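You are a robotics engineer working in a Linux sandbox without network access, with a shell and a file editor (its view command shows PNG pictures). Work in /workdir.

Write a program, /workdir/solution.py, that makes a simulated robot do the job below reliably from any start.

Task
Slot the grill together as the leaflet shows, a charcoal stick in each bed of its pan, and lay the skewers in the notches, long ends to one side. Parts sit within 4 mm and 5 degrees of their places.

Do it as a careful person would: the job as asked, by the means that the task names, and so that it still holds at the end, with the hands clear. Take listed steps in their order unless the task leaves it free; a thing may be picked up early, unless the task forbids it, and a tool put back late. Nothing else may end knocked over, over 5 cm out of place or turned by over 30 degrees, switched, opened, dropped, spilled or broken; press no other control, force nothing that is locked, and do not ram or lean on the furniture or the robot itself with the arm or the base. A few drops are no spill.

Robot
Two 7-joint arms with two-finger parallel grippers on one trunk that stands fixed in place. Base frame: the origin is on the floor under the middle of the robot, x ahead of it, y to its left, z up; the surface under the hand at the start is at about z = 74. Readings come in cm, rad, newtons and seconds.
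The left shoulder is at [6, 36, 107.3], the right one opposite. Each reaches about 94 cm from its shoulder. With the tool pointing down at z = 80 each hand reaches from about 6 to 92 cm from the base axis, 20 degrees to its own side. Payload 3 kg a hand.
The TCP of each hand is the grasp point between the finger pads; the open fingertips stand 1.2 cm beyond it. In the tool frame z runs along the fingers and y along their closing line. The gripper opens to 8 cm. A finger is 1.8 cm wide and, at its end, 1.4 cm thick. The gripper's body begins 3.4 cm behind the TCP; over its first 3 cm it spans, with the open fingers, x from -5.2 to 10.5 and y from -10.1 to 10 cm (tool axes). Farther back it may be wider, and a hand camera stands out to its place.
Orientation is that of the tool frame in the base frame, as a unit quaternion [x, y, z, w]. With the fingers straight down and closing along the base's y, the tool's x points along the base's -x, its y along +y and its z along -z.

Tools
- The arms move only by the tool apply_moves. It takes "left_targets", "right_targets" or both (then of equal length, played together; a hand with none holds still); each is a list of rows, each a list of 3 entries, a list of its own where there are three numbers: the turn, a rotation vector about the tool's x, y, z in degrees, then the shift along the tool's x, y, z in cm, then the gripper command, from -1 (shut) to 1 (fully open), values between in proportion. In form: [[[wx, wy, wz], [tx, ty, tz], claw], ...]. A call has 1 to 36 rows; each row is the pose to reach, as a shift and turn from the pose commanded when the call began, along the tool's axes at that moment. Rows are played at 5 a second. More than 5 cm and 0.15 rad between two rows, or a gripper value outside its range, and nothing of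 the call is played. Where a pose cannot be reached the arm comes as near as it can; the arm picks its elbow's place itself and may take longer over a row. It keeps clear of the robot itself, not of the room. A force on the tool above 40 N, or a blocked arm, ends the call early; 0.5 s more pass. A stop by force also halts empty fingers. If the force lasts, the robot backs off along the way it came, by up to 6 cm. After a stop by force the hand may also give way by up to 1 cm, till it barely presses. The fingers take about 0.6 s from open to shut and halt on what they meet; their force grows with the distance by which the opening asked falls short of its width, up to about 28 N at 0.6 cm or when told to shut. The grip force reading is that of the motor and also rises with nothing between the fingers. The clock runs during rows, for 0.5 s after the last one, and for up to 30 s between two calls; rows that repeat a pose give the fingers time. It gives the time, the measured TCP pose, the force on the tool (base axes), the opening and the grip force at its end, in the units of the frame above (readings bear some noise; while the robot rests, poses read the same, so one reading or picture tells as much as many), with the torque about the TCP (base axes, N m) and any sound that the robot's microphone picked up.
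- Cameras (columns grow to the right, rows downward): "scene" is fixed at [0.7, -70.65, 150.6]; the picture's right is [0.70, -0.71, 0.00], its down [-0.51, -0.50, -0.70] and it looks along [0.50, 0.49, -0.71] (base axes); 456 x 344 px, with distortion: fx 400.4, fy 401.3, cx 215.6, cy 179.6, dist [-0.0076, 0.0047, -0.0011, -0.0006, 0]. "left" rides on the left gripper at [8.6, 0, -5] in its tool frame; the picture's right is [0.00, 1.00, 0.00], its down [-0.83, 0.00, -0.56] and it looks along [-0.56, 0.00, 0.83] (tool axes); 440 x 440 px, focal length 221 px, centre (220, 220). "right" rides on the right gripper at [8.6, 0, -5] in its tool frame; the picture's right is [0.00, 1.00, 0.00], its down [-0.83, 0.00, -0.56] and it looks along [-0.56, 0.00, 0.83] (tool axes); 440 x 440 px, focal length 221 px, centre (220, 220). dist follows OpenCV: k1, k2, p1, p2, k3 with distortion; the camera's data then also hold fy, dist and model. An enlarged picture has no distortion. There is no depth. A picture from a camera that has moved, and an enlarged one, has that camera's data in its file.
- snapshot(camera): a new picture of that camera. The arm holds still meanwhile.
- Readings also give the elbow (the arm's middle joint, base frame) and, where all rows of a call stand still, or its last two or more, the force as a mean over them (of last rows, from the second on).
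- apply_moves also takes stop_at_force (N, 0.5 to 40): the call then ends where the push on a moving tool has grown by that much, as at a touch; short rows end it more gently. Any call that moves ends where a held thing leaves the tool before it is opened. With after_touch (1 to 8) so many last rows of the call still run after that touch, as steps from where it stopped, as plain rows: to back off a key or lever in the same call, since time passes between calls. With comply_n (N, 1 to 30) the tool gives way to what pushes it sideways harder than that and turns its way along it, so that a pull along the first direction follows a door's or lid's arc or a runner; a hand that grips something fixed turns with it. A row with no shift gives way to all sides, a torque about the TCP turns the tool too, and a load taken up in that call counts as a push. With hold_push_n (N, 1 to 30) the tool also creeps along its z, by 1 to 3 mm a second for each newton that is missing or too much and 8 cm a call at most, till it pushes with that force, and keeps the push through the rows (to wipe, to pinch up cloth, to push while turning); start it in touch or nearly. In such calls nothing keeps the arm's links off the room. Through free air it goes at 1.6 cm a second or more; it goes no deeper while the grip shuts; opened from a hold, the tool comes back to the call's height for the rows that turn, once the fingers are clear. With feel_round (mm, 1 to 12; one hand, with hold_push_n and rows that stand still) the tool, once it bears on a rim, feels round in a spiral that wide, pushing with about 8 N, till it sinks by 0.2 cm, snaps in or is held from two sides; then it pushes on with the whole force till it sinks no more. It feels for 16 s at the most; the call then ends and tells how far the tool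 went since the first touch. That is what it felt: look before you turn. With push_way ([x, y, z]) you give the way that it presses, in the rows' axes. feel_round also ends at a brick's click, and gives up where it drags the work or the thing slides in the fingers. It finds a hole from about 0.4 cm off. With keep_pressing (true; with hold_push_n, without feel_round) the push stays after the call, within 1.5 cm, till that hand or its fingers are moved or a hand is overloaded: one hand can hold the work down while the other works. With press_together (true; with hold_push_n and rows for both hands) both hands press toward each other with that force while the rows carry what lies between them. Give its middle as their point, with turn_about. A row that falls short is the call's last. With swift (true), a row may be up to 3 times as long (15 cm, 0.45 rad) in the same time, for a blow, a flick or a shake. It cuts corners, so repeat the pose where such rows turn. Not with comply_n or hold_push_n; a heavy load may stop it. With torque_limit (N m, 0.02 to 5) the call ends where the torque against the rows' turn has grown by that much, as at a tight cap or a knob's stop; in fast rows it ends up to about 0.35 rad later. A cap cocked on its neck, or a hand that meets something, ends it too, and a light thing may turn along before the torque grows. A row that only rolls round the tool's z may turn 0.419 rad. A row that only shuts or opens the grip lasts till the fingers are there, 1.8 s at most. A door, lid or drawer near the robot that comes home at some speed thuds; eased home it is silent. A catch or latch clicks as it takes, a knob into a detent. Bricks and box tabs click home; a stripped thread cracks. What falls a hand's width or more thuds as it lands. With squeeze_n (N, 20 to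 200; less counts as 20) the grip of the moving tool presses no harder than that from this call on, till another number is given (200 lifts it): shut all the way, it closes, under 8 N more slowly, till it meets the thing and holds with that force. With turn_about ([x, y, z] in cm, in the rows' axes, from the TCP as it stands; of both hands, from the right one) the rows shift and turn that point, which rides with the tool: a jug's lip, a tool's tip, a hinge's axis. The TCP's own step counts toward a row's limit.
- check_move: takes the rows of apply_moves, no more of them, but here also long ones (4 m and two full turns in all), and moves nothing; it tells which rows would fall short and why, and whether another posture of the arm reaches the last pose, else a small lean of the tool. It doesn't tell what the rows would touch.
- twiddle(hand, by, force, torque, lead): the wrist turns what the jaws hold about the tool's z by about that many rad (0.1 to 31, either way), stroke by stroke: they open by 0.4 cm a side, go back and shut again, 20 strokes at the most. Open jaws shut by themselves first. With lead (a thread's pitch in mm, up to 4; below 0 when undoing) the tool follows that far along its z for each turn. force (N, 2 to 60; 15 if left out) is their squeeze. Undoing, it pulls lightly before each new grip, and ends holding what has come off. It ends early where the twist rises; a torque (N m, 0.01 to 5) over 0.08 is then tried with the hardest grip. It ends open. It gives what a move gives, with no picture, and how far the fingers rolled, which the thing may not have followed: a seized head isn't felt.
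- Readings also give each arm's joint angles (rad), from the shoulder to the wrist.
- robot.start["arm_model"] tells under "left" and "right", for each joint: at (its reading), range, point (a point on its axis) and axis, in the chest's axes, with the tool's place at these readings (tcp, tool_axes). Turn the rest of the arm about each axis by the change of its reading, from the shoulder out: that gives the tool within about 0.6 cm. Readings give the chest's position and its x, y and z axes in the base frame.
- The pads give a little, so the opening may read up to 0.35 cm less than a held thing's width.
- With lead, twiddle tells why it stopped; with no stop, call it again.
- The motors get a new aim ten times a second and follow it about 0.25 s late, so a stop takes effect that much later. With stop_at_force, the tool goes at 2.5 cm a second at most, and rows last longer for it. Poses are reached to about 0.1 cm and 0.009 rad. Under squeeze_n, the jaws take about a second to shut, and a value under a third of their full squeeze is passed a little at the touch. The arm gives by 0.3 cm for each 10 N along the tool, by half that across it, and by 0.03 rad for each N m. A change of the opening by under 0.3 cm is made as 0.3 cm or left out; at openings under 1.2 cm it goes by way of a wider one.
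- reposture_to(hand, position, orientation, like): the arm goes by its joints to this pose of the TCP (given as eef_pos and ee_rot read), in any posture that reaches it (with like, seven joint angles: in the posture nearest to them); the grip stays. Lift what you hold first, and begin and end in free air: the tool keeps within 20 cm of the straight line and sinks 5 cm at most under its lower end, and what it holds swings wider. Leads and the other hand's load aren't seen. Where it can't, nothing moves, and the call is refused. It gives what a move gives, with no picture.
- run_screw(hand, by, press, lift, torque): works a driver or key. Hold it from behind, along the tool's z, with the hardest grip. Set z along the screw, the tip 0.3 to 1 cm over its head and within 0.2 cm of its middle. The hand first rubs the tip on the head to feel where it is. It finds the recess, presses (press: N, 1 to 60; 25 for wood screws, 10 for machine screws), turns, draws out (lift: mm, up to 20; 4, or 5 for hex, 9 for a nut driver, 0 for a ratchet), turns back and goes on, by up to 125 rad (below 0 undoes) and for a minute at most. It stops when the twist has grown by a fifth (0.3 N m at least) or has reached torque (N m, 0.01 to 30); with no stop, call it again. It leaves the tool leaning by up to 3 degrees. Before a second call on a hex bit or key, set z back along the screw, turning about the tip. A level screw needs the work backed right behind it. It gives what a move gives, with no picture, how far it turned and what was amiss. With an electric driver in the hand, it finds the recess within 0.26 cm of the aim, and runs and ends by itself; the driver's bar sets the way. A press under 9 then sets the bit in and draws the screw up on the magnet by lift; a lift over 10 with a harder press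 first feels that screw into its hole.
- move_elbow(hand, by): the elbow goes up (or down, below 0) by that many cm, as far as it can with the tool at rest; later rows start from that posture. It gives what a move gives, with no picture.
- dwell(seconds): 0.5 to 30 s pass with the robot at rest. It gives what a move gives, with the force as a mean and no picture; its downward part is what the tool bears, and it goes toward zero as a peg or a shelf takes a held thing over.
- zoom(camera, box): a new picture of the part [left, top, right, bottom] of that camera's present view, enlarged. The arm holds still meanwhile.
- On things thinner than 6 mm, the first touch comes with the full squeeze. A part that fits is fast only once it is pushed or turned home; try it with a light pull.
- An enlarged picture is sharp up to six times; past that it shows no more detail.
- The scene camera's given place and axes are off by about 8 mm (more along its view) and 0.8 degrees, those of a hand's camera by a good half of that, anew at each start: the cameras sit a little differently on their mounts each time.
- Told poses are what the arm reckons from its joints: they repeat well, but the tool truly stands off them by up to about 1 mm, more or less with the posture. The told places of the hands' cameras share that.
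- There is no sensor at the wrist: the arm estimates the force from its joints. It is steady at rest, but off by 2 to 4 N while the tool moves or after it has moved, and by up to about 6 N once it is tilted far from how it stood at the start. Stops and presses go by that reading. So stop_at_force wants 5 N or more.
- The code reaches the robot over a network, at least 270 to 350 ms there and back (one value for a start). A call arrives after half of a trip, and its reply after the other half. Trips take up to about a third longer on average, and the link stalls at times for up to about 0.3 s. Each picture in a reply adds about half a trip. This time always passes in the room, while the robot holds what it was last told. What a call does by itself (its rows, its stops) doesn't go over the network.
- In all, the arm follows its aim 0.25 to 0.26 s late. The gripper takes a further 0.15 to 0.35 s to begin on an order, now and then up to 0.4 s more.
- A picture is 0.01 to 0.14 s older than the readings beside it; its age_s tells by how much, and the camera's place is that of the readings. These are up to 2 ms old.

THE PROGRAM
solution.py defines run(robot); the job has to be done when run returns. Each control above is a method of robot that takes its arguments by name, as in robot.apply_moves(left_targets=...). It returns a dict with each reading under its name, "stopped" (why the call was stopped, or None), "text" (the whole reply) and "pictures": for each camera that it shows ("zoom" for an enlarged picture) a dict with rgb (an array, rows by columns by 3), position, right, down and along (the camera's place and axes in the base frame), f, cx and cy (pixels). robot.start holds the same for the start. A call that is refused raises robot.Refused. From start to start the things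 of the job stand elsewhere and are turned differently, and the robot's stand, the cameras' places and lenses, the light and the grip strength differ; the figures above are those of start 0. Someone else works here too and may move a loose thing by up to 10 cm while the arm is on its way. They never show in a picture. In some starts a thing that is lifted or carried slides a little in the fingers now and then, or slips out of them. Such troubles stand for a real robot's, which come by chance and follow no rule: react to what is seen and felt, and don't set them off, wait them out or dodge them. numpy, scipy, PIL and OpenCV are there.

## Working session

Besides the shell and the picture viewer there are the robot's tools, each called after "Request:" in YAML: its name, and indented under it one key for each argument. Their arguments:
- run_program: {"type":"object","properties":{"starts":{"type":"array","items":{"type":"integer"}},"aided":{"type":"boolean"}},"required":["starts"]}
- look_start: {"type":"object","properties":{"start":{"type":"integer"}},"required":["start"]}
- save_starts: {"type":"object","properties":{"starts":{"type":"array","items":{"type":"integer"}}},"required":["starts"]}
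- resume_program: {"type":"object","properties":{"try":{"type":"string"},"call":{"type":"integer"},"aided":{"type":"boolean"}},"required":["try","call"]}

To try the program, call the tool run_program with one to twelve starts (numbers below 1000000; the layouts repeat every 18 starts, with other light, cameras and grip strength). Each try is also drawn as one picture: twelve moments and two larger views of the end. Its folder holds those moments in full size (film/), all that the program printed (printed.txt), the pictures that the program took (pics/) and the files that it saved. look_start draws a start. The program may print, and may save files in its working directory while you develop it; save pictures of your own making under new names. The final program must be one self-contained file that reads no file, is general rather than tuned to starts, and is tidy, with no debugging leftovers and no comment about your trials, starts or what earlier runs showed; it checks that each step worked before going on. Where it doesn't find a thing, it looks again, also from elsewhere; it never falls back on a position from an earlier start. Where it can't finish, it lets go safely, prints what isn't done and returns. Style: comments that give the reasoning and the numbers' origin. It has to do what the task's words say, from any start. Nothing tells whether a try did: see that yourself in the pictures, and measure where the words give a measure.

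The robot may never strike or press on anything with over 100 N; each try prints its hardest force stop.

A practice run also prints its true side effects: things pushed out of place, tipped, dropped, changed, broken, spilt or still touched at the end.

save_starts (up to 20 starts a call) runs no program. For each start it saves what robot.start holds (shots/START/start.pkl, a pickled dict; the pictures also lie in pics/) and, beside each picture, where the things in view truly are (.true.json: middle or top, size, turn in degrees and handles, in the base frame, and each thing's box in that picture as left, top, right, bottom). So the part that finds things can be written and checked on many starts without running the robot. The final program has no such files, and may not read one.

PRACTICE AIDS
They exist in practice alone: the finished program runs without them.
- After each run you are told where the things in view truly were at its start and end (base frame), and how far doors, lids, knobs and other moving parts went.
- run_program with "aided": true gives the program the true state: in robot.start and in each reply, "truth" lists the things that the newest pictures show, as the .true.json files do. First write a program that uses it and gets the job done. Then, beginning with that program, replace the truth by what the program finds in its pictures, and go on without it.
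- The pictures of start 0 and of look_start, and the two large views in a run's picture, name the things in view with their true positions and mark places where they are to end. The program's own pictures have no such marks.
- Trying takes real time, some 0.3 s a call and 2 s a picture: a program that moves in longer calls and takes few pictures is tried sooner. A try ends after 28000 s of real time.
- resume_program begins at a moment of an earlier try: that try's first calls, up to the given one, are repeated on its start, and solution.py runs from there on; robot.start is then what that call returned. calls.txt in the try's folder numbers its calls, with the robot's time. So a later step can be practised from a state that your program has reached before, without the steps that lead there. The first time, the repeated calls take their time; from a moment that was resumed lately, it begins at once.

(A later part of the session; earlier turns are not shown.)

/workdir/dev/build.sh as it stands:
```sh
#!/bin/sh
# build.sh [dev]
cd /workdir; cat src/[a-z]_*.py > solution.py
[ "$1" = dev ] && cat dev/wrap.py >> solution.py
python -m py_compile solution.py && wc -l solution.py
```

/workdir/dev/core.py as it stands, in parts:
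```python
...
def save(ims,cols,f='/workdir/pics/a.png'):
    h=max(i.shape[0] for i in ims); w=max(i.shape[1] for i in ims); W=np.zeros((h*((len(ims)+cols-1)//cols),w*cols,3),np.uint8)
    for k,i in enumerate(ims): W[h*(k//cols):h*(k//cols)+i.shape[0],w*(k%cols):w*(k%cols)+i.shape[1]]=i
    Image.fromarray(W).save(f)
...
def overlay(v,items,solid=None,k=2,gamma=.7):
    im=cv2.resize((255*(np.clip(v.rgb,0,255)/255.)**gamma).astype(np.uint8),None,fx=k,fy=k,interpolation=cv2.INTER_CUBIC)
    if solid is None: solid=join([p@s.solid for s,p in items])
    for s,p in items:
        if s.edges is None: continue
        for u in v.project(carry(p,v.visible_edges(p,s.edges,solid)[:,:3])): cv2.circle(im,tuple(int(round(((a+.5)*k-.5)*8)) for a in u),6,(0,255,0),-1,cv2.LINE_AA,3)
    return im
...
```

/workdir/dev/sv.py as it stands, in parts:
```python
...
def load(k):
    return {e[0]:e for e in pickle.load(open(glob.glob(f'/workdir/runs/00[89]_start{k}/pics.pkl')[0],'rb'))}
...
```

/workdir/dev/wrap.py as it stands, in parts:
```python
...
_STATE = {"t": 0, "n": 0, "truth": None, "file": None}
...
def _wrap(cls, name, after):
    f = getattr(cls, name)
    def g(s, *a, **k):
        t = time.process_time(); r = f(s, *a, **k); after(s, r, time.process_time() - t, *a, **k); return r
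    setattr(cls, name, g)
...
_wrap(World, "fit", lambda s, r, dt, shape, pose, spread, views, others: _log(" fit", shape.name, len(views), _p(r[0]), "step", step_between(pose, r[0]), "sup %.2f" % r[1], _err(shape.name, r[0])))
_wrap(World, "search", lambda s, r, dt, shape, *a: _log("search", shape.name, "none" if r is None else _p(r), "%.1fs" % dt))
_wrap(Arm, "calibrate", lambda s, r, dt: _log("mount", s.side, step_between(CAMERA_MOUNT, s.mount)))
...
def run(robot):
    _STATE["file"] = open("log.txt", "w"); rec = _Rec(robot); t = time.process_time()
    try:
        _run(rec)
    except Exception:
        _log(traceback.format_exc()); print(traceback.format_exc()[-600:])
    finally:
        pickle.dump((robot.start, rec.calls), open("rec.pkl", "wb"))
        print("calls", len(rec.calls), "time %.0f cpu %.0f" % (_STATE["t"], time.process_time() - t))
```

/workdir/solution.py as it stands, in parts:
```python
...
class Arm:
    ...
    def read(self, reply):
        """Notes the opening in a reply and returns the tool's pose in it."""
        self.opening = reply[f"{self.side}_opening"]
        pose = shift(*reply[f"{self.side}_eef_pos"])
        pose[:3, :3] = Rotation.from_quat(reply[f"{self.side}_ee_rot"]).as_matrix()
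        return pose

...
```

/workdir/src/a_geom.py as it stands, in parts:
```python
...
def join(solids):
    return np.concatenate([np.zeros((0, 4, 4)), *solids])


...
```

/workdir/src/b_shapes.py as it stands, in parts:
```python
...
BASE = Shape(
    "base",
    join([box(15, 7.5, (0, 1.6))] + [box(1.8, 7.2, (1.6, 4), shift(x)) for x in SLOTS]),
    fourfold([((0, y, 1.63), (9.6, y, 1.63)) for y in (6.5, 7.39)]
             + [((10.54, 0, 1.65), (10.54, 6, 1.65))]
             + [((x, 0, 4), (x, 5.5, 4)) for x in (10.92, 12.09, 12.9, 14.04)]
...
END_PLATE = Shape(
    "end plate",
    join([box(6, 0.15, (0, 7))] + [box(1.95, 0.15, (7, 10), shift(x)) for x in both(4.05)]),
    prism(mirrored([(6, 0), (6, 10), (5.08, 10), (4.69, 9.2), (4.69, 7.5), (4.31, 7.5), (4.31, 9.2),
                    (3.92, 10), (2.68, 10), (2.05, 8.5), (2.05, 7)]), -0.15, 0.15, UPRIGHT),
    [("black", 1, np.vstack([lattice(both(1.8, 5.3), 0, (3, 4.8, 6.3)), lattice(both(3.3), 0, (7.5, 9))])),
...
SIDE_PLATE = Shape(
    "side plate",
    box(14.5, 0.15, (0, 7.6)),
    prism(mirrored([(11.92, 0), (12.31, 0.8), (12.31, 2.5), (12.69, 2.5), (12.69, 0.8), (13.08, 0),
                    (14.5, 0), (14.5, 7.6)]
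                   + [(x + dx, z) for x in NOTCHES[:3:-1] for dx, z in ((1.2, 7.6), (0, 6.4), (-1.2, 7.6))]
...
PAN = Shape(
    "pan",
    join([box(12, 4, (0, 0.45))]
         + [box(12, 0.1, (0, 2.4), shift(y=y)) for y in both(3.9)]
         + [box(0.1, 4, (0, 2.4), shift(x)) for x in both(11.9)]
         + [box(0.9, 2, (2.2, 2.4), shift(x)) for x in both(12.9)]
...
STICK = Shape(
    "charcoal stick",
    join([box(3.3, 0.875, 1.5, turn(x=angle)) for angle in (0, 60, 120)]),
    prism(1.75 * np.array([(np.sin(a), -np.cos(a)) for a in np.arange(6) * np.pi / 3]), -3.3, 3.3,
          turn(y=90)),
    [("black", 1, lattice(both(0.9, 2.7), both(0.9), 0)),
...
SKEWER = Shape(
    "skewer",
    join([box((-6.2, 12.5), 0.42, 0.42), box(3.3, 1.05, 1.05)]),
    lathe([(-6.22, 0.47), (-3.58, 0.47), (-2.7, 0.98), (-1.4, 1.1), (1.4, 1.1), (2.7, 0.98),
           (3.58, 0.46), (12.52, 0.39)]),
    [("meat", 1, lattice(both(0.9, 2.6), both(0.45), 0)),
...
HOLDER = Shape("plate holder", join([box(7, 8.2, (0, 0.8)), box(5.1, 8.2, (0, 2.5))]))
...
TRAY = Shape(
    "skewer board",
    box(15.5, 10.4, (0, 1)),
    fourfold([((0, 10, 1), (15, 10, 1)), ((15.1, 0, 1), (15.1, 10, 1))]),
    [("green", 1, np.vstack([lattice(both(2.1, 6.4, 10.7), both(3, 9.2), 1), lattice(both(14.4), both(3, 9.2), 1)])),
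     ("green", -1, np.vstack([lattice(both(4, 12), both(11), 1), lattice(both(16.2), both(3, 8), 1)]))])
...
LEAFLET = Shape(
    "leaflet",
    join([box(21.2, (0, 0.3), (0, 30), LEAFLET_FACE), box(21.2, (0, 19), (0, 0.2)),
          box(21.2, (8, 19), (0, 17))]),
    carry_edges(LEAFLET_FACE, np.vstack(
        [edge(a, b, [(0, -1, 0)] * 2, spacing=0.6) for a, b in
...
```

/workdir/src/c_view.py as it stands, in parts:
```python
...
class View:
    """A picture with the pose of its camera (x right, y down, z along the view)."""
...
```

```bash
cd /workdir && cut -c1-190 runs/011_start2/log.txt | awk 'NR>12' | grep -v search | head -150; cat dev/dry1.txt
```

```text
#22 t42   play r 9 [ 71.01 -28.   109.94] y-180.0 off 0.23 0.5 op 8.02 F [0.7, 0.7, -0.6] elb [ 0. -1. -0.] 
#24 t46   play r 12 [ 58.37  -2.   109.36] y180.0 off 0.16 0.6 op 8.02 F [1.4, 1.5, -0.9] elb [ 1. -1. -0.] 
#26 t54   play r 31 [ 32.75 -60.25 108.27] y-135.0 off 0.36 0.5 op 8.02 F [1.5, 1.4, -0.8] elb [-4. -5. -1.] 
#27 t54  fit base 8 [65.22 -8.96 73.87] y-84.4 step [ 0.01  0.11 -0.13 -0.   -0.01  0.23] sup 0.86 err [ 0.02  0.04 -0.13]
#27 t54  fit leaflet 8 [ 85.9  -34.18  73.88] y-88.2 step [ 0.48  0.33 -0.12 -0.03 -0.06  1.78] sup 0.89 
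#27 t54  fit plate holder 8 [59.25 16.76 73.93] y-3.8 step [ 0.03 -0.09 -0.07  0.   -0.02 -0.1 ] sup 0.78 
#27 t54  fit pan 8 [48.65 -9.15 73.82] y83.4 step [-0.13  0.38 -0.18  0.01  0.04  1.42] sup 0.85 err [-0.05  0.05 -0.18]
#27 t54  fit skewer 8 [ 61.15 -37.88  75.97] y-95.1 step [ 0.07  0.03 -0.13  0.    0.36 -0.82] sup 0.95 err [ 0.07  0.08 -0.15]
#27 t54  fit skewer 8 [ 69.63 -38.62  76.17] y-94.8 step [ 0.06  0.08  0.07  0.   -0.44  0.37] sup 0.89 err [-0.03  0.14  0.1 ]
#27 t54  fit skewer 8 [ 65.4  -38.28  76.08] y-95.0 step [-0.04  0.03 -0.02 -0.    0.21  0.88] sup 0.90 err [ 0.03  0.08 -0.03]
#27 t54  fit skewer 8 [ 56.88 -37.49  75.99] y-95.2 step [ 0.1   0.13 -0.11  0.    0.23 -1.22] sup 0.93 err [-0.    0.07 -0.13]
#27 t54  fit skewer 8 [ 48.35 -36.67  75.97] y-94.9 step [ 0.43 -0.07 -0.13 -0.   -0.24 -0.34] sup 0.92 err [ 0.08  0.09 -0.12]
#27 t54  fit skewer 8 [ 74.03 -39.14  75.69] y-95.0 step [-0.14  0.02 -0.41 -0.02  2.    0.89] sup 0.81 err [ 4.35 -0.38 -0.52]
#27 t54  fit skewer 8 [ 42.22 -41.31  75.2 ] y87.9 step [-0.35  0.28  0.1  -0.   -2.21 -0.19] sup 0.89 err [0.13 0.03 0.22]
#27 t54  fit skewer board 8 [ 61.02 -40.96  73.89] y-5.4 step [ 0.26 -0.09 -0.11  0.11  0.09  1.46] sup 0.83 
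#27 t54  fit charcoal stick 8 [82.21 18.38 75.49] y103.2 step [-0.06 -0.29 -0.01 -0.   -0.    0.59] sup 0.89 err [-0.09 -0.02 -0.01]
#27 t54  fit charcoal stick 8 [57.04 32.08 75.49] y86.7 step [ 0.31  0.08 -0.01  0.    0.01  6.79] sup 0.88 err [ 0.04 -0.02 -0.01]
#27 t54  fit charcoal stick 8 [43.65 11.18 75.49] y131.5 step [ 0.15  0.41 -0.01 -0.   -0.    0.96] sup 0.93 err [ 0.05  0.08 -0.01]
#27 t54  fit charcoal stick 8 [79.24 30.66 75.49] y134.8 step [-0.31  0.02 -0.01 -0.   -0.   -6.13] sup 0.89 err [-0.06 -0.04 -0.01]
#27 t54 PLAN right end plate cost 0.1 from [58.85 10.77 74.73] y-3.8 to [ 66.44 -21.4   75.47] y5.6 grip [ 0.  0. -7.  0.  0.  0.] 5.6s
#28 t81   play r 26 [ 58.85 -12.99  94.82] y-90.0 off 0.27 0.3 op 8.02 F [1.7, 1.4, 0.0] elb [-0.  1.  0.] 
#29 t81  fit plate holder 1 [59.29 17.04 73.93] y-3.9 step [ 0.03  0.28 -0.07 -0.14  0.01 -0.1 ] sup 0.79 
#29 t81  fit end plate 1 [58.88 11.1  74.75] y-3.9 step [-0.01  0.05  0.    0.07  0.03 -0.01] sup 0.96 err [ 0.09  0.31 -0.05]
#30 t87   play r 21 [58.89 11.12 92.  ] y176.1 off 0.27 0.5 op 1.79 F [1.5, -0.8, -0.5] elb [-2.  2. -0.] 
#31 t89   play r 3 [58.89 11.12 89.75] y176.1 off 0.13 0.2 op 1.79 F [1.6, 0.3, 0.6] elb [-2.  2. -0.] 
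#32 t89  fit end plate 1 [58.86 10.81 74.74] y-4.1 step [-0.   -0.29 -0.   -0.15 -0.   -0.16] sup 0.90 err [ 0.07  0.03 -0.06]
#33 t91   play r 3 [58.87 10.86 87.74] y175.9 off 0.18 0.3 op 1.79 F [1.0, 0.3, 1.7] elb [-2.  2. -0.] 
#34 t95   play r 17 [58.87 10.84 81.74] y175.9 off 0.08 0.4 op 1.79 F [1.3, -0.5, -1.1] elb [-2.  3. -0.] gentle
#35 t97   play r 2 [58.87 10.84 81.74] y175.9 off 0.06 0.5 op 0.27 F [1.2, -0.3, -1.2] elb [-2.  3. -0.] 
#36 t99   play r 4 [58.87 10.84 85.74] y175.9 off 0.07 0.5 op 0.27 F [0.3, 0.0, -3.1] elb [-2.  3. -0.] 
#37 t100   play r 3 [58.87 10.84 88.24] y175.9 off 0.06 0.4 op 0.27 F [0.2, 1.3, -2.6] elb [-2.  2. -0.] 
#38 t104   play r 14 [ 66.44 -21.4   88.24] y-174.4 off 0.16 0.3 op 0.27 F [1.5, 0.2, -1.9] elb [-1.  4. -0.] 
#39 t106   play r 3 [ 66.44 -21.4   86.97] y-174.4 off 0.05 0.3 op 0.27 F [2.1, 0.3, -2.8] elb [-1.  4. -0.] 
#40 t113   play l 32 [62.32  2.   95.56] y100.0 off 0.21 0.5 op 8.02 F [0.3, 2.1, -0.9] elb [-0. -0.  0.] 
#41 t113  fit base 1 [65.32 -8.92 73.88] y-84.5 step [-0.03  0.1  -0.12 -0.03 -0.01 -0.14] sup 0.92 err [ 0.12  0.08 -0.12]
#42 t113  fit base 1 [65.19 -8.91 73.89] y-84.4 step [-0.02 -0.12 -0.11 -0.02  0.04  0.11] sup 0.90 err [-0.    0.09 -0.11]
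#42 t113  fit end plate 1 [ 66.54 -21.35  79.79] y5.5 step [-0.   -0.09 -0.17  0.23  0.02 -0.1 ] sup 0.91 err [ 0.15 -0.05 -0.21]
#43 t116   play r 3 [ 66.5  -21.24  87.06] y-174.4 off 0.15 0.2 op 0.27 F [0.7, 1.4, -2.8] elb [-1.  4. -0.] 
#44 t120   play r 13 [ 66.5  -21.24  82.76] y-174.4 off 0.15 0.3 op 0.27 F [1.8, -2.5, -0.1] elb [-1.  4. -0.] gentle
#45 t120  fit base 1 [65.19 -8.93 73.9 ] y-84.4 step [-0.   -0.13 -0.1  -0.01  0.02  0.12] sup 0.97 err [-0.01  0.07 -0.1 ]
#45 t120  fit end plate 1 [ 66.55 -21.39  75.64] y5.4 step [ 0.05  0.02 -0.07 -0.31  0.01  0.06] sup 0.96 err [ 0.14 -0.06 -0.26]
#46 t122   play r 2 [ 66.47 -21.3   82.89] y-174.6 off 0.13 0.0 op 1.48 F [-0.2, -0.7, 0.4] elb [-1.  4. -0.] 
#47 t124   play r 5 [ 66.44 -21.27  90.89] y-174.6 off 0.13 0.0 op 1.48 F [1.2, 0.0, 0.7] elb [-1.  4. -0.] 
#49 t124  fit base 1 [65.18 -8.91 73.9 ] y-84.2 step [-0.02 -0.13 -0.1  -0.16  0.    0.31] sup 0.86 err [-0.01  0.09 -0.1 ]
#49 t124  fit end plate 2 [ 66.59 -21.42  75.43] y5.4 step [ 0.03 -0.03 -0.21 -1.27  0.01  0.06] sup 0.90 err [ 0.06  0.02 -0.17]
#49 t124 PLAN right end plate cost 0.0 from [59.16 15.04 74.73] y-3.9 to [64.13  3.53 75.48] y5.5 grip [   0.    0.   -7.   -0.   -0. -180.] 6.7s
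#50 t139   play l 32 [ 32.75  60.25 108.27] y135.0 off 0.22 0.3 op 8.02 F [1.3, 0.0, 0.1] elb [-5.  7. -1.] 
#51 t141   play r 3 [ 66.53 -21.07  92.  ] y-174.6 off 0.18 0.1 op 1.48 F [0.6, 1.1, 0.2] elb [-1.  3. -0.] 
#52 t146   play r 19 [59.16 -8.71 94.81] y-90.0 off 0.09 0.3 op 1.48 F [2.0, 0.6, -0.1] elb [-0.  0.  0.] 
#53 t146  fit plate holder 1 [59.29 17.01 73.92] y-3.9 step [-0.   -0.03 -0.08 -0.02  0.03  0.04] sup 0.89 
#53 t146  fit end plate 1 [59.15 15.08 74.73] y-3.9 step [-0.    0.06 -0.   -0.11 -0.   -0.02] sup 0.87 err [ 0.05  0.29 -0.07]
#54 t151   play r 19 [59.16 15.12 92.  ] y-3.9 off 0.15 0.2 op 1.79 F [0.8, 1.0, 0.3] elb [ 2. -2. -0.] 
#55 t153   play r 3 [59.16 15.12 89.73] y-3.9 off 0.08 0.2 op 1.79 F [1.3, 0.6, 0.7] elb [ 2. -2. -0.] 
#56 t153  fit end plate 1 [59.12 14.87 74.73] y-3.7 step [-0.01 -0.21  0.01  0.16 -0.01  0.21] sup 0.95 err [ 0.03  0.07 -0.07]
#57 t155   play r 3 [59.13 14.86 87.73] y-3.7 off 0.17 0.4 op 1.79 F [0.6, 0.9, 0.2] elb [ 1. -2. -0.] 
#58 t160   play r 17 [59.13 14.86 81.73] y-3.7 off 0.06 0.4 op 1.79 F [1.3, 0.8, 0.0] elb [ 2. -2. -0.] gentle
#59 t161   play r 2 [59.13 14.86 81.73] y-3.7 off 0.06 0.4 op 0.27 F [1.4, 0.2, 0.3] elb [ 2. -2. -0.] 
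#60 t163   play r 4 [59.13 14.86 85.73] y-3.7 off 0.10 0.4 op 0.27 F [0.5, 0.8, -2.2] elb [ 2. -2. -0.] 
#61 t164   play r 3 [59.13 14.86 88.23] y-3.7 off 0.13 0.4 op 0.27 F [2.5, 0.5, -2.9] elb [ 2. -2. -0.] 
#62 t167   play r 7 [64.14  3.53 88.23] y5.5 off 0.09 0.4 op 0.27 F [1.3, 2.0, -3.2] elb [ 1. -2. -0.] 
#63 t168   play r 3 [64.14  3.53 86.98] y5.5 off 0.07 0.4 op 0.27 F [0.6, 0.9, -2.0] elb [ 1. -2. -0.] 
#64 t174   play l 21 [60.01 26.93 95.56] y100.0 off 0.17 0.2 op 8.02 F [0.0, 0.8, 0.9] elb [-0. -2.  0.] 
#65 t174  fit base 1 [65.08 -8.9  73.89] y-84.6 step [-0.03 -0.24 -0.11  0.02 -0.   -0.01] sup 0.82 err [-0.12  0.1  -0.11]
#66 t174  fit base 1 [65.19 -8.81 73.92] y-84.5 step [-0.08  0.12 -0.08  0.01  0.04  0.07] sup 0.88 err [-0.01  0.18 -0.08]
#66 t174  fit end plate 1 [63.98  3.48 79.92] y5.4 step [-0.08 -0.09 -0.16  0.53  0.09 -0.21] sup 0.94 err [-0.11 -0.05 -0.19]
#67 t177   play r 3 [63.94  3.71 87.17] y5.7 off 0.13 0.2 op 0.27 F [1.3, 0.0, -3.0] elb [ 1. -2. -0.] 
#68 t180   play r 14 [63.94  3.71 82.74] y5.7 off 0.17 0.3 op 0.27 F [1.3, -1.2, -2.0] elb [ 2. -2. -0.] gentle
#69 t180  fit base 1 [65.18 -8.86 73.92] y-84.6 step [-0.04  0.11 -0.08 -0.    0.01 -0.02] sup 0.92 err [-0.02  0.14 -0.08]
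#69 t180  fit end plate 1 [63.95  3.39 75.48] y5.5 step [-0.01  0.02 -0.02 -0.3   0.03  0.14] sup 0.99 err [-0.07 -0.07 -0.22]
#70 t183   play r 2 [63.99  3.56 82.66] y5.6 off 0.08 0.1 op 1.48 F [1.8, 1.1, -1.1] elb [ 2. -2. -0.] 
#71 t184   play r 5 [63.94  3.65 90.66] y5.6 off 0.09 0.1 op 1.48 F [1.0, 1.1, -0.8] elb [ 2. -2. -0.] 
#73 t184  fit base 1 [65.22 -8.94 73.86] y-84.4 step [ 0.05  0.14 -0.14 -0.05  0.05  0.13] sup 0.87 err [ 0.02  0.06 -0.14]
#73 t184  fit end plate 2 [63.93  3.48 75.47] y5.6 step [-0.01  0.09 -0.01  0.23  0.08  0.03] sup 0.87 err [-0.08  0.1  -0.13]
#73 t184 PLAN left pan cost 0.0 from [48.65 -9.15 73.82] y83.4 to [65.08 -8.9  80.29] y95.4 grip [   0.    -3.9   -2.5   -0.    -0.  -180. ] 3.9s
#74 t191   play r 3 [63.86  3.74 92.  ] y5.5 off 0.10 0.1 op 1.48 F [2.1, 1.8, -0.9] elb [ 1. -2. -0.] 
#75 t196   play r 19 [ 59.03 -39.57 100.13] y-64.7 off 0.14 0.3 op 1.48 F [1.4, -0.2, 0.2] elb [0. 0. 0.] 
#76 t200   play r 19 [ 32.75 -60.25 108.27] y-135.0 off 0.19 0.1 op 1.48 F [0.0, 0.0, -1.1] elb [-4. -5. -1.] 
#77 t205   play l 16 [52.53 -9.59 92.  ] y83.4 off 0.16 0.4 op 1.98 F [1.8, 0.6, -1.4] elb [-1. -1. -0.] 
#78 t207   play l 5 [52.53 -9.59 84.32] y83.4 off 0.07 0.2 op 1.98 F [0.1, -0.5, 0.2] elb [-1. -1. -0.] 
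#79 t207  fit pan 1 [48.63 -9.18 73.82] y83.4 step [-0.03  0.02 -0.18 -0.05 -0.    0.02] sup 0.83 err [-0.07  0.02 -0.18]
#80 t209   play l 3 [52.5  -9.63 82.32] y83.4 off 0.04 0.2 op 1.98 F [0.2, -0.2, 1.4] elb [-1. -1. -0.] 
#81 t213   play l 18 [52.5  -9.63 76.32] y83.4 off 0.10 0.2 op 1.98 F [2.6, -0.8, 0.9] elb [-1. -1. -0.] gentle
#82 t215   play l 2 [52.5  -9.63 76.32] y83.4 off 0.11 0.3 op 0.27 F [1.3, -1.2, 0.0] elb [-1. -1. -0.] 
#83 t217   play l 3 [52.5  -9.63 78.82] y83.4 off 0.07 0.4 op 0.27 F [-0.4, 0.3, -3.6] elb [-1. -1. -0.] 
#84 t219   play l 7 [52.5  -9.63 91.32] y83.4 off 0.09 0.3 op 0.27 F [0.7, -0.6, -3.7] elb [-1. -1.  0.] 
#85 t222   play l 8 [68.96 -8.53 91.32] y95.4 off 0.18 0.3 op 0.27 F [0.1, -1.6, -2.6] elb [-1. -1. -0.] 
#86 t223   play l 3 [68.96 -8.53 90.29] y95.4 off 0.14 0.2 op 0.27 F [1.0, -1.0, -2.4] elb [-1. -1. -0.] 
#87 t223  fit base 1 [65.21 -8.94 73.98] y-84.5 step [ 0.05  0.13 -0.02 -0.    0.    0.02] sup 0.94 err [ 0.01  0.06 -0.02]
#87 t223  fit pan 1 [65.06 -8.97 87.84] y95.5 step [-0.03  0.05 -0.05 -0.53 -0.19  0.04] sup 0.80 err [-0.05 -0.07 -0.16]
#88 t225   play l 3 [69.17 -8.53 90.46] y95.4 off 0.08 0.3 op 0.27 F [1.5, -1.2, -3.3] elb [-1. -1. -0.] 
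#89 t230   play l 21 [69.17 -8.53 82.99] y95.4 off 0.04 0.3 op 0.27 F [0.5, -0.9, -2.1] elb [-1. -1. -0.] gentle
#90 t230  fit pan 1 [65.27 -8.88 80.47] y95.5 step [-0.    0.01 -0.    0.1   0.08 -0.01] sup 0.76 err [-0.13 -0.08 -0.23]
#91 t233   play l 2 [69.23 -8.46 83.  ] y95.5 off 0.06 0.1 op 1.48 F [1.3, 0.1, 0.2] elb [-1. -1. -0.] 
#92 t235   play l 5 [69.29 -8.46 91.  ] y95.5 off 0.10 0.1 op 1.48 F [1.2, 0.6, -0.9] elb [-1. -1. -0.] 
#93 t235  fit pan 1 [65.54 -8.79 80.37] y95.7 step [ 0.07 -0.28 -0.11 -0.93  0.11  0.2 ] sup 0.87 err [ 0.12  0.01 -0.13]
#93 t235 PLAN left pan cost 0.0 from [65.54 -8.79 80.37] y95.7 to [65.21 -8.94 80.38] y95.5 grip [   0.    -3.9   -2.5   -0.    -0.  -180. ] 7.2s
#94 t244   play l 3 [69.26 -8.41 90.92] y95.7 off 0.07 0.3 op 1.98 F [0.6, 0.3, -0.4] elb [-1. -1. -0.] 
#95 t244  fit pan 1 [65.52 -8.8  80.37] y95.7 step [-0.01  0.02  0.   -0.   -0.01 -0.02] sup 0.90 err [ 0.1  -0.   -0.13]
#96 t246   play l 3 [69.26 -8.43 88.93] y95.7 off 0.05 0.5 op 1.98 F [-0.1, -0.9, 0.6] elb [-1. -2. -0.] 
#97 t251   play l 18 [69.36 -8.42 82.93] y95.7 off 0.03 0.5 op 1.98 F [1.0, -0.6, 0.8] elb [-1. -2. -0.] gentle
#98 t253   play l 2 [69.36 -8.42 82.93] y95.7 off 0.18 0.3 op 0.27 F [-2.6, -1.2, 0.7] elb [-1. -2. -0.] 
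#99 t254   play l 5 [69.21 -8.52 90.44] y95.8 off 0.12 0.6 op 0.27 F [0.5, 0.0, -4.1] elb [-1. -1. -0.] 
#100 t256   play l 3 [69.1  -8.57 90.38] y95.5 off 0.11 0.3 op 0.27 F [0.5, 0.8, -3.3] elb [-1. -1. -0.] 
#101 t256  fit base 1 [65.24 -8.95 73.97] y-84.5 step [ 0.01  0.02 -0.03 -0.01  0.    0.04] sup 0.94 err [ 0.04  0.05 -0.03]
#101 t256  fit pan 1 [65.32 -9.04 87.7 ] y95.5 step [-0.13  0.05 -0.13 -0.69  0.2   0.03] sup 0.82 err [-0.1  -0.03 -0.2 ]
#102 t258   play l 3 [69.18 -8.44 90.38] y95.5 off 0.06 0.6 op 0.27 F [0.7, 0.4, -3.0] elb [-1. -1. -0.] 
#103 t264   play l 21 [69.18 -8.44 83.05] y95.5 off 0.03 0.2 op 0.27 F [-1.8, -0.5, -2.7] elb [-1. -1. -0.] gentle
#104 t264  fit pan 1 [65.29 -8.91 80.46] y95.5 step [ 0.    0.01 -0.    0.03  0.01 -0.04] sup 0.79 err [-0.11 -0.11 -0.14]
#105 t266   play l 2 [69.24 -8.41 83.04] y95.5 off 0.09 0.1 op 1.48 F [0.0, -0.7, -0.4] elb [-1. -1. -0.] 
#106 t268   play l 5 [69.35 -8.44 91.04] y95.5 off 0.12 0.1 op 1.48 F [0.6, -1.1, 0.2] elb [-1. -1. -0.] 
#107 t268  fit pan 1 [65.53 -8.82 80.36] y95.8 step [ 0.07 -0.25 -0.1  -0.82  0.12  0.25] sup 0.88 err [ 0.12  0.08 -0.14]
#107 t268 PLAN left charcoal stick cost 2.1 from [57.04 32.08 75.49] y86.7 to [ 66.04 -17.31  82.32] y5.5 grip [   0.      0.     -0.55   -0.     -0.   -180.  ] 7.8s
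#108 t278   play l 3 [69.26 -8.44 92.  ] y95.5 off 0.08 0.1 op 5.17 F [0.0, -0.7, -0.9] elb [-1. -1. -0.] 
#109 t283   play l 19 [57.04 32.08 92.  ] y86.7 off 0.10 0.2 op 5.17 F [1.8, -0.5, 0.0] elb [-0. -1.  0.] 
#110 t285   play l 5 [57.04 32.08 84.04] y86.7 off 0.14 0.2 op 5.17 F [0.6, -0.7, 1.9] elb [-0. -3. -0.] 
#111 t285  fit charcoal stick 1 [57.07 32.11 75.5 ] y86.9 step [ 0.03 -0.03 -0.01 -0.   -0.01  0.14] sup 0.85 err [ 0.07  0.01 -0.  ]
#112 t287   play l 3 [57.07 32.11 82.05] y86.9 off 0.06 0.2 op 5.17 F [0.1, -0.8, 1.1] elb [-0. -3. -0.] 
#113 t292   play l 18 [57.07 32.11 76.05] y86.9 off 0.09 0.2 op 5.17 F [0.1, -0.5, -0.8] elb [-0. -4. -0.] gentle
#114 t294   play l 2 [57.07 32.11 76.05] y86.9 off 0.08 0.2 op 3.34 F [1.3, -1.0, 0.6] elb [-0. -4. -0.] 
#115 t295   play l 3 [57.07 32.11 78.55] y86.9 off 0.07 0.2 op 3.31 F [-0.2, -0.8, -0.6] elb [-0. -4. -0.] 
#116 t298   play l 7 [57.07 32.11 91.05] y86.9 off 0.12 0.2 op 3.31 F [0.7, -0.4, -0.7] elb [-0. -2. -0.] 
#117 t303   play l 22 [ 65.3  -16.65  91.05] y5.5 off 0.08 0.3 op 3.31 F [-0.3, -0.2, -0.7] elb [ 0.  0. -0.] 
#118 t305   play l 4 [ 66.04 -17.31  86.87] y5.5 off 0.14 0.3 op 3.31 F [0.9, 0.3, -0.3] elb [ 0.  0. -0.] 
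#119 t305  fit base 1 [65.32 -9.03 74.1 ] y-84.7 step [ 0.09  0.07  0.1  -0.01 -0.04 -0.17] sup 0.64 err [ 0.12 -0.03  0.1 ]
#119 t305  fit charcoal stick 1 [ 66.05 -17.32  86.23] y5.4 step [-0.11  0.01 -0.19  0.03  0.37 -0.14] sup 0.92 err [-0.05  0.08 -0.17]
#120 t307   play l 3 [ 66.2  -17.39  87.07] y5.5 off 0.08 0.3 op 3.31 F [0.5, 0.3, -0.8] elb [0. 0. 0.] 
#121 t310   play l 12 [ 66.2  -17.39  83.29] y5.5 off 0.03 0.5 op 3.31 F [-0.4, -1.3, 0.6] elb [0. 0. 0.] gentle
#122 t310  fit charcoal stick 1 [ 66.17 -17.34  82.57] y5.4 step [ 0.02 -0.    0.02 -0.   -0.11  0.01] sup 0.86 err [-0.03  0.06 -0.13]
#123 t313   play l 2 [ 66.25 -17.33  83.3 ] y5.5 off 0.10 0.1 op 3.84 F [-0.5, -1.4, 0.6] elb [ 0.  0. -0.] 
#124 t314   play l 5 [ 66.23 -17.26  91.29] y5.5 off 0.13 0.1 op 3.84 F [0.6, -0.9, -0.4] elb [0. 0. 0.] 
#125 t314  fit charcoal stick 1 [ 66.4  -17.33  82.52] y4.8 step [ 0.24 -0.01 -0.06  0.12 -0.66 -0.61] sup 0.81 err [ 0.2  -0.03  0.12]
#125 t314 PLAN left charcoal stick cost 2.4 from [43.65 11.18 75.49] y131.5 to [ 65.58 -11.81  82.45] y-174.7 grip [   2.2     0.     -0.55   -0.     -0.   -180.  ] 8.3s
#126 t325   play l 3 [ 65.44 -16.64  92.  ] y5.5 off 0.09 0.1 op 5.21 F [0.7, 0.3, -0.1] elb [0. 0. 0.] 
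#127 t331   play l 26 [45.11  9.53 92.  ] y131.5 off 0.19 0.3 op 5.21 F [1.6, -0.2, 0.5] elb [-0. -0. -0.] 
#128 t333   play l 5 [45.11  9.53 84.04] y131.5 off 0.09 0.4 op 5.21 F [-0.2, 0.4, 0.4] elb [-1. -2. -0.] 
#129 t333  fit charcoal stick 1 [43.65 11.14 75.5 ] y131.9 step [-0.03  0.03 -0.01 -0.   -0.01  0.47] sup 0.68 err [ 0.05  0.04 -0.  ]
#130 t335   play l 3 [45.12  9.5  82.05] y131.9 off 0.09 0.2 op 5.21 F [1.0, 0.4, 0.2] elb [-2. -2. -0.] 
#131 t340   play l 18 [45.12  9.51 76.05] y131.9 off 0.06 0.2 op 5.21 F [-0.2, -0.3, -0.2] elb [-2. -3. -0.] gentle
#132 t342   play l 2 [45.12  9.51 76.05] y131.9 off 0.07 0.2 op 3.31 F [-0.2, -0.3, -0.3] elb [-2. -3. -0.] 
#133 t344   play l 4 [45.12  9.51 81.05] y131.9 off 0.12 0.2 op 3.31 F [1.0, -0.3, -0.9] elb [-2. -2. -0.] 
#134 t346   play l 5 [45.12  9.51 88.55] y131.9 off 0.09 0.2 op 3.31 F [0.5, -0.6, -0.3] elb [-1. -1. -0.] 
#135 t349   play l 13 [ 67.77 -11.61  88.55] y-174.7 off 0.15 0.2 op 3.31 F [0.3, 1.5, -0.5] elb [-2. -3. -1.] 
#136 t351   play l 3 [ 67.77 -11.61  87.  ] y-174.7 off 0.10 0.2 op 3.31 F [1.3, 1.0, 1.3] elb [-2. -3. -1.] 
#137 t351  fit base 1 [65.24 -9.12 73.76] y-84.5 step [ 0.08 -0.09 -0.24 -0.03  0.05  0.18] sup 0.63 err [ 0.04 -0.12 -0.24]
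#137 t351  fit charcoal stick 1 [ 65.62 -11.85  86.32] y-174.9 step [-0.11  0.01 -0.13 -0.03  0.09 -0.03] sup 0.98 err [ 0.12 -0.05 -0.08]
#138 t353   play l 3 [ 67.59 -11.71  87.09] y-174.4 off 0.05 0.2 op 3.31 F [1.7, 1.2, 0.7] elb [-2. -3. -1.] 
#139 t357   play l 13 [ 67.59 -11.71  82.89] y-174.4 off 0.06 0.2 op 3.31 F [0.8, -0.2, 2.1] elb [-2. -2. -1.] gentle
#140 t357  fit charcoal stick 1 [ 65.59 -11.89  82.26] y-174.6 step [-0.05 -0.   -0.    0.    0.04 -0.12] sup 0.92 err [ 0.19  0.01 -0.14]
#141 t359   play l 2 [ 67.61 -11.68  82.94] y-174.4 off 0.14 0.1 op 3.84 F [0.1, -0.4, 0.5] elb [-2. -2. -1.] 
#142 t361   play l 5 [ 67.62 -11.68  90.94] y-174.4 off 0.10 0.2 op 3.84 F [1.3, 0.1, 0.3] elb [-2. -3. -1.] 
   Rk>7 [ 56.54 -33.26] 180 -> [ 60. -36.] 180 at [6.3 0.  0.7] axis [ 0.  0. -1.] 4.9s
   Rk>5 [ 60. -36.] 180 -> [36.  3.] -150 at [6.3 0.  0.7] axis [ 0.  0. -1.] 3.9s
   Lc>4 [53.51 23.91] 162 -> [60. 33.] 180 at [ 0.  -0.8  0.4] axis [ 0.  0. -1.] 7.4s
   Rc>6 [31.97 13.29] -79 -> [ 39. -12.] -120 at [-0.   -0.14  0.38] axis [ 0.    0.34 -0.94] 3.6s
Trouble: there is no way to get a skewer to its place.
0 Rk>7 Rk>5 Re0 Re0 Lp0 Lc0 Lc1 Lc>4 Lc0 Rc>6 Lc0 Rs0 Rs0 Rk0 Rk0 Rk1 Rk1 Rk0 Rk1 calls 285 rows 2767 56s
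Trouble: there is no way to get a charcoal stick to its place.
1 Re0 Re0 Lp0 Lc0 Lc0 Lc0 calls 95 rows 891 7s
   Lk>2 [ 46.89 -23.5 ] -7 -> [72. 12.] 0 at [6.3 0.  0.4] axis [ 0.  0. -1.] 0.7s
   Lc>3 [60.48 36.61] -179 -> [51. 45.] -150 at [0.  0.  0.4] axis [ 0.  0. -1.] 3.8s
4 Lk>2 Re0 Re0 Lp0 Rc0 Lc0 Lc1 Lc>3 Lc0 Rs0 Ls0 Lk0 Rk1 Rk0 Rk1 Rk2 Rk2 Rk0 calls 270 rows 2695 18s
   Lc>6 [78.97 30.53] -37 -> [78. 21.] 0 at [0.   0.94 0.38] axis [-0.   -0.34 -0.94] 2.5s
5 Re0 Le0 Lp0 Lc1 Lc0 Lc1 Lc>6 Lc1 Ls0 Ls0 Rk1 Rk1 Rk1 Rk0 Rk1 Rk0 Rk2 calls 255 rows 2623 23s
   RB>7 [ 75.07 -11.62] -179 -> [ 70.57 -10.12] -119 at [12.5  0.   3.1] axis [ 0.  0. -1.] 2.1s
   Lc>5 [89.09 25.37] 88 -> [75. 27.] 30 at [0.   0.14 0.38] axis [-0.   -0.34 -0.94] 4.7s
Trouble: there is no way to get a charcoal stick to its place.
6 RB>7 Re0 Le0 Rp0 Rc6 Lc1 Lc>5 Lc1 calls 127 rows 1116 38s
7 Le0 Le0 Lp0 Rc0 Lc0 Lc0 Lc0 Ls0 Ls0 Rk1 Rk0 Rk1 Rk1 Rk0 Rk1 Rk3 calls 247 rows 2602 64s
   Rk>11 [ 38.33 -47.68] -81 -> [ 39. -30.] 0 at [11.   0.   0.7] axis [ 0.  0. -1.] 2.2s
8 Re1 Re0 Lp0 Rc0 Lc0 Rc0 Lc0 Rs0 Rs0 Rk0 Rk1 Rk1 Rk1 Rk0 Rk5 Rk>11 Lk0 calls 256 rows 2510 160s
   Lc>3 [33.8 41.1] -136 -> [39. 18.] -150 at [-0.08  0.    0.54] axis [ 0.14 -0.   -0.99] 4.7s
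   Lc>4 [42.8 38.3] -160 -> [39. 12.] 150 at [0.  0.  0.4] axis [ 0.  0. -1.] 2.6s
   Lc>2 [53.1 38.5] -171 -> [57. 42.] 180 at [0.  0.  0.4] axis [ 0.  0. -1.] 1.9s
11 Re0 Re0 Lp0 Lc0 Lc>3 Rc0 Lc>4 Rc0 Lc>2 Lc1 Ls0 Ls0 Rk1 Rk1 Rk0 Rk2 Rk2 Lk1 Lk3 calls 286 rows 2853 21s
   Lc>6 [35.28 12.75] -55 -> [36.  0.] -90 at [2.43 0.   0.5 ] axis [-0.42  0.   -0.91] 10.7s
   Rk>8 [ 67.18 -31.64] 86 -> [72.  0.] 120 at [-5.1   0.1   0.69] axis [-0.   -0.14 -0.99] 3.5s
14 Le0 Re0 Lp0 Lc0 Lc0 Rc2 Lc>6 Lc0 Rs0 Ls0 Rk1 Rk1 Rk0 Rk1 Rk2 Rk2 Rk>8 Rk5 calls 273 rows 2821 78s
   Lc>5 [88.13 47.87] 88 -> [84. 45.] 90 at [0.   0.87 0.39] axis [-0.   -0.17 -0.98] 1.9s
Trouble: there is no way to get a charcoal stick to its place.
15 Le1 Le0 Lp0 Lc5 Lc>5 Lc0 calls 96 rows 843 16s
```

View /workdir/runs/011_start2/film.png

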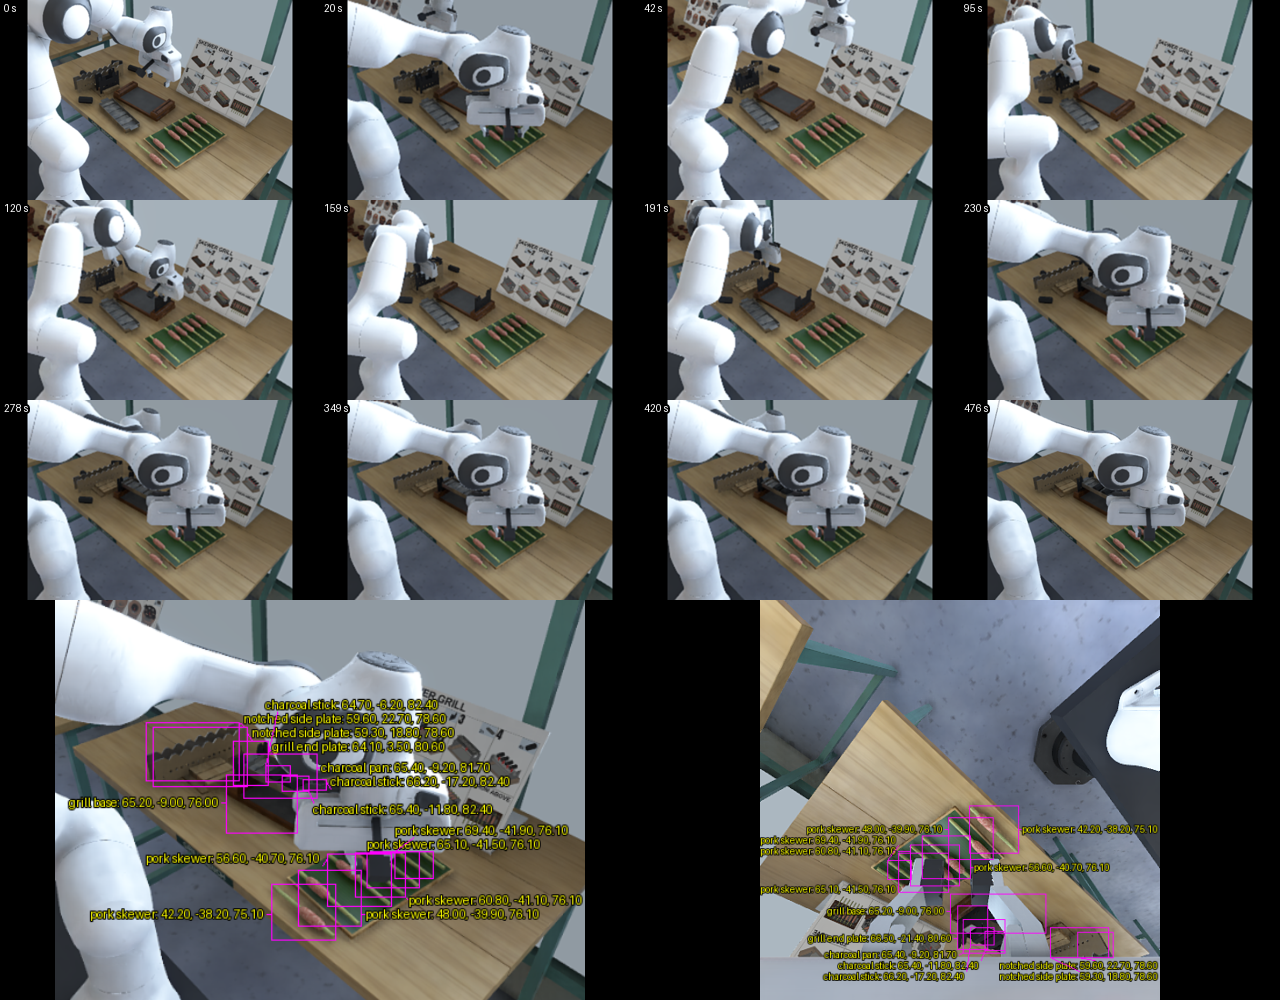

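```bash
cd /workdir && cat > dev/lg.sh <<'E'
#!/bin/sh
# lg.sh run from to [all]
f=$(ls -d /workdir/runs/$1*)/log.txt
awk -v a=$2 -v b=$3 '{n=substr($1,2)+0} n>=a && n<=b' $f | if [ "$4" = all ]; then cat; else grep -v search | awk '!/ play / || /gentle/'; fi | sed -E 's/ +/ /g; s/\[ /[/g; s/ \]/]/g; s/charcoal //; s/ t[0-9]+ / /; s/ elb \[[^]]*\]//; s/-0\. /0 /g; s/ gentle//' | cut -c1-150
E
chmod +x dev/lg.sh; dev/lg.sh 011 142 200
```

```text
#143 fit stick 1 [65.45 -11.9 82.24] y-174.3 step [0.14 0 -0.02 -0.11 0.1 0.25] sup 0.88 err [0.05 0. -0.16]
#143 PLAN left stick cost 3.0 from [79.24 30.66 75.49] y134.8 to [64.97 -6.34 82.12] y-174.5 grip [-2.2 0. -0.55 0 0 -180.] 5.8s
#147 fit stick 1 [79.27 30.74 75.5] y134.9 step [0.04 -0.08 -0.01 0 -0.01 0.12] sup 0.85 err [-0.03 0.04 -0.]
#149 play l 18 [77.71 32.29 76.05] y134.9 off 0.05 0.2 op 5.21 F [-0.2, -0.4, 1.3]
#155 fit base 1 [65.2 -9. 73.9] y-84.7 step [-0.13 -0.02 -0.1 -0.08 -0.01 -0.21] sup 0.55 err [0. 0. -0.1]
#155 fit stick 1 [65.2 -6.32 85.96] y-174.9 step [-0.19 0.03 -0.2 0. 0.34 -0.38] sup 0.97 err [0.2 -0.02 -0.14]
#157 REPLY stopped in row 10 (left hand): the force on the tool changed by as much as was asked; the commanded pose now lies on the row's line, as far
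#157 play l 12 [62.57 -6.41 83.12] y-174.3 off 1.55 0.2 op 3.31 F [-0.5, 0.0, 4.1]
#159 fit base 1 [65.22 -8.98 73.9] y-84.5 step [-0.02 0.02 -0.1 -0.1 -0.05 0.14] sup 0.56 err [0.02 0.02 -0.1]
#159 fit stick 1 [64.95 -6.08 85.78] y-174.9 step [-0.02 0 -0.01 -0.03 0.12 -0.05] sup 0.97 err [0.25 0.02 -0.22]
#161 play l 11 [62.57 -6.4 83.14] y-174.1 off 0.04 0.5 op 3.31 F [0.8, -0.5, 0.3]
#162 fit stick 1 [64.97 -6.17 82.34] y-174.4 step [0.03 0 0.01 -0.01 0.16 0.02] sup 0.98 err [0.27 0.03 -0.16]
#165 fit stick 1 [64.76 -6.25 82.27] y-174.2 step [0.22 0.05 -0.07 0.03 -0.25 0.15] sup 1.00 err [0.06 -0.05 -0.13]
#165 PLAN left stick cost 5.1 from [82.21 18.38 75.49] y103.2 to [64.43 -0.61 82.24] y-174.5 grip [0. 0. -0.55 0. 0. 168.] 6.8s
#169 fit stick 1 [82.31 18.44 75.5] y103.1 step [0.03 -0.11 -0.01 0. -0.01 -0.17] sup 0.59 err [0.01 0.04 -0.]
#171 play l 18 [82.31 18.44 76.05] y115.1 off 0.05 0.2 op 5.81 F [2.4, -0.1, 1.0]
#177 fit base 1 [65.14 -8.87 73.95] y-84.9 step [-0.11 -0.06 -0.05 -0.05 0.02 -0.31] sup 0.54 err [-0.06 0.13 -0.05]
#177 fit stick 1 [64.23 -0.59 86.03] y-174.2 step [0.13 0.01 -0.15 0.08 -0.11 0.86] sup 0.99 err [0.13 0.01 -0.17]
#179 REPLY stopped in row 10 (left hand): the force on the tool changed by as much as was asked; the commanded pose now lies on the row's line, as far
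#179 play l 12 [64.53 -0.48 83.1] y-175.7 off 0.98 0.4 op 3.34 F [-0.5, -0.6, 0.5]
#181 fit base 1 [65.14 -8.87 73.92] y-84.9 step [0 0. -0.08 -0.06 0.04 -0.08] sup 0.58 err [-0.05 0.13 -0.08]
#181 fit stick 1 [64.42 -0.52 86.16] y-174.6 step [-0.01 0. -0.01 0.07 0.13 0.08] sup 0.97 err [0.12 -0.02 -0.14]
#183 REPLY stopped in row 10 (left hand): the force on the tool changed by as much as was asked; the commanded pose now lies on the row's line, as far
#183 play l 12 [64.53 -0.48 83.09] y-175.9 off 1.03 0.2 op 3.34 F [1.2, 0.2, 1.8]
#185 fit base 1 [65.19 -8.86 73.94] y-84.7 step [0 0.04 -0.06 -0.09 0.04 0.2] sup 0.57 err [-0.01 0.14 -0.06]
#185 fit stick 1 [64.45 -0.49 86.28] y-175.2 step [0. 0 0. 0.03 -0.04 -0.04] sup 0.97 err [0.15 0.01 -0.12]
#187 REPLY stopped in row 10 (left hand): the force on the tool changed by as much as was asked; the commanded pose now lies on the row's line, as far
#187 play l 12 [64.55 -0.48 83.1] y-175.7 off 1.01 0.4 op 3.31 F [0.1, 0.5, 1.2]
```

```bash
cd /workdir && sed -n 2,18p dev/tab.txt | cut -c1-110 | sort -u -k1,3 | head -8; python - <<'E'
s=open('dev/wrap.py').read()
s=s.replace('''_wrap(World, "search"''','''_FITS, _VIEWS = [], {}
def _keep(s, r, dt, shape, pose, spread, views, others):
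    for v in views: _VIEWS[id(v)] = (v, dict(rgb=v.rgb.astype(np.uint8), f=v.focal, centre=v.centre, camera=v.camera.copy(), hand=v.hand, wood=v.wood))
    _FITS.append(dict(n=_STATE["n"], name=shape.name, guess=pose, spread=spread, views=[_VIEWS[id(v)][1] for v in views], others=others, pose=r[0], support=r[1], truth=_STATE["truth"],
        things=[(t.shape.name, t.pose) for t in s.things]))
_wrap(World, "fit", _keep)
_wrap(World, "search"''')
s=s.replace('''        pickle.dump((robot.start, rec.calls), open("rec.pkl", "wb"))''','''        pickle.dump((robot.start, rec.calls), open("rec.pkl", "wb")); pickle.dump(_FITS, open("fits.pkl", "wb"))''')
open('dev/wrap.py','w').write(s)
E
cat > dev/replay.py <<'E'
import sys,os,glob,pickle
os.environ["OPENBLAS_NUM_THREADS"]="1"
d=glob.glob('/workdir/runs/%s*'%sys.argv[1])[0]
start,calls=pickle.load(open(d+'/rec.pkl','rb'))
os.makedirs('/workdir/dev/replay',exist_ok=True); os.chdir('/workdir/dev/replay')
class R:
    class Refused(Exception): pass
    def __init__(s): s.start=start; s.k=0
    def __getattr__(s,name):
        def call(**kw):
            n,_,r=calls[s.k]; s.k+=1; assert n==name,(s.k,n,name); return r
        return call
exec(compile(open('/workdir/solution.py').read(),'solution.py','exec'))
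run(R())
E
dev/build.sh dev; time python dev/replay.py 011; cp dev/replay/fits.pkl runs/011_start2/; ls -la runs/011_start2; df -h /workdir | tail -1
```

```text
    charcoal pan [40.6, -14.1, 75.2] [27.6, 8.0, 2.4] -96.0 0 
    charcoal stick [32.0, 13.5, 75.5] [3.5, 6.6, 3.0] 11.0 0 
    charcoal stick [53.6, 24.1, 75.5] [3.5, 6.6, 3.0] -108.0 0 
    charcoal stick [60.0, 35.5, 75.5] [3.5, 6.6, 3.0] -92.0 0 
    charcoal stick [76.9, 0.3, 75.5] [3.5, 6.6, 3.0] 138.0 0 
    grill base [55.5, -15.0, 76.0] [30.0, 15.0, 4.0] -90.0 0 
    grill end plate [51.7, 8.4, 79.8] [0.3, 12.0, 10.0] -83.0 0 
    notched side plate [50.7, 16.3, 78.6] [29.0, 0.3, 7.6] 7.0 0 
1520 solution.py
Trouble: the charcoal stick does not go home.
calls 191 time 476 cpu 96
total 139060
drwxr-xr-x  4 agent agent      4096 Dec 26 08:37 .
drwxr-xr-x 29 agent agent      4096 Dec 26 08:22 ..
-rw-r--r--  1 agent agent      4221 Jan  1  1970 calls.txt
drwxr-xr-x  2 agent agent      4096 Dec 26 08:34 film
-rw-r--r--  1 agent agent   1401178 Jan  1  1970 film.png
-rw-r--r--  1 agent agent 107602533 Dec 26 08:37 fits.pkl
-rw-r--r--  1 agent agent     26834 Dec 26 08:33 log.txt
drwxr-xr-x  2 agent agent      4096 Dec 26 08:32 pics
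-rw-r--r--  1 agent agent        72 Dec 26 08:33 printed.txt
-rw-r--r--  1 agent agent  33247470 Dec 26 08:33 rec.pkl
-rw-r--r--  1 agent agent     74182 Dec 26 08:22 solution.py
/dev/vda        252G  2.1G   80G   3% /
real	1m39.922s
user	1m38.121s
sys	0m0.922s
```

```bash
cd /workdir && sed -i 's/for v in views: _VIEWS\[id(v)\] = (v, dict(\(.*\)))$/for v in views: _VIEWS.setdefault(id(v), (v, dict(\1)))/' dev/wrap.py && grep -n "_VIEWS" dev/wrap.py | cut -c1-120; cat >> dev/core.py <<'E'
SH={s.name:s for s in (BASE,END_PLATE,SIDE_PLATE,PAN,STICK,SKEWER,HOLDER,TRAY,LEAFLET)}
def fits(run): return pickle.load(open(glob.glob('/workdir/runs/%s*/fits.pkl'%run)[0],'rb'))
def mkview(d): return View(dict(rgb=d['rgb'],f=d['f'],cx=d['centre'][0]+.5,cy=d['centre'][1]+.5),d['camera'],d['hand'],d['wood'])
def showfit(F,k=2,i=0,pose=None):
    v=mkview(F['views'][i]); s=SH[F['name']]; p=F['pose'] if pose is None else pose
    im=overlay(v,[(s,p)],join([F['others'],p@s.solid]),k); cv2.putText(im,'#%d %s %.2f'%(F['n'],F['name'],F['support']),(5,18),0,.6,(255,255,0),2); return im
def find(FS,n,name): return next(F for F in FS if F['n']==n and name in F['name'])
E
python - <<'E'
exec(open('/workdir/dev/core.py').read())
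FS=fits('011')
save([showfit(find(FS,n,s),1.55) for n,s in ((79,'pan'),(90,'pan'),(93,'pan'),(181,'stick'))],2)
E
```

```text
46:_FITS, _VIEWS = [], {}
48:    for v in views: _VIEWS.setdefault(id(v), (v, dict(rgb=v.rgb.astype(np.uint8), f=v.focal, centre=v.centre, camera=
49:    _FITS.append(dict(n=_STATE["n"], name=shape.name, guess=pose, spread=spread, views=[_VIEWS[id(v)][1] for v in vie
```

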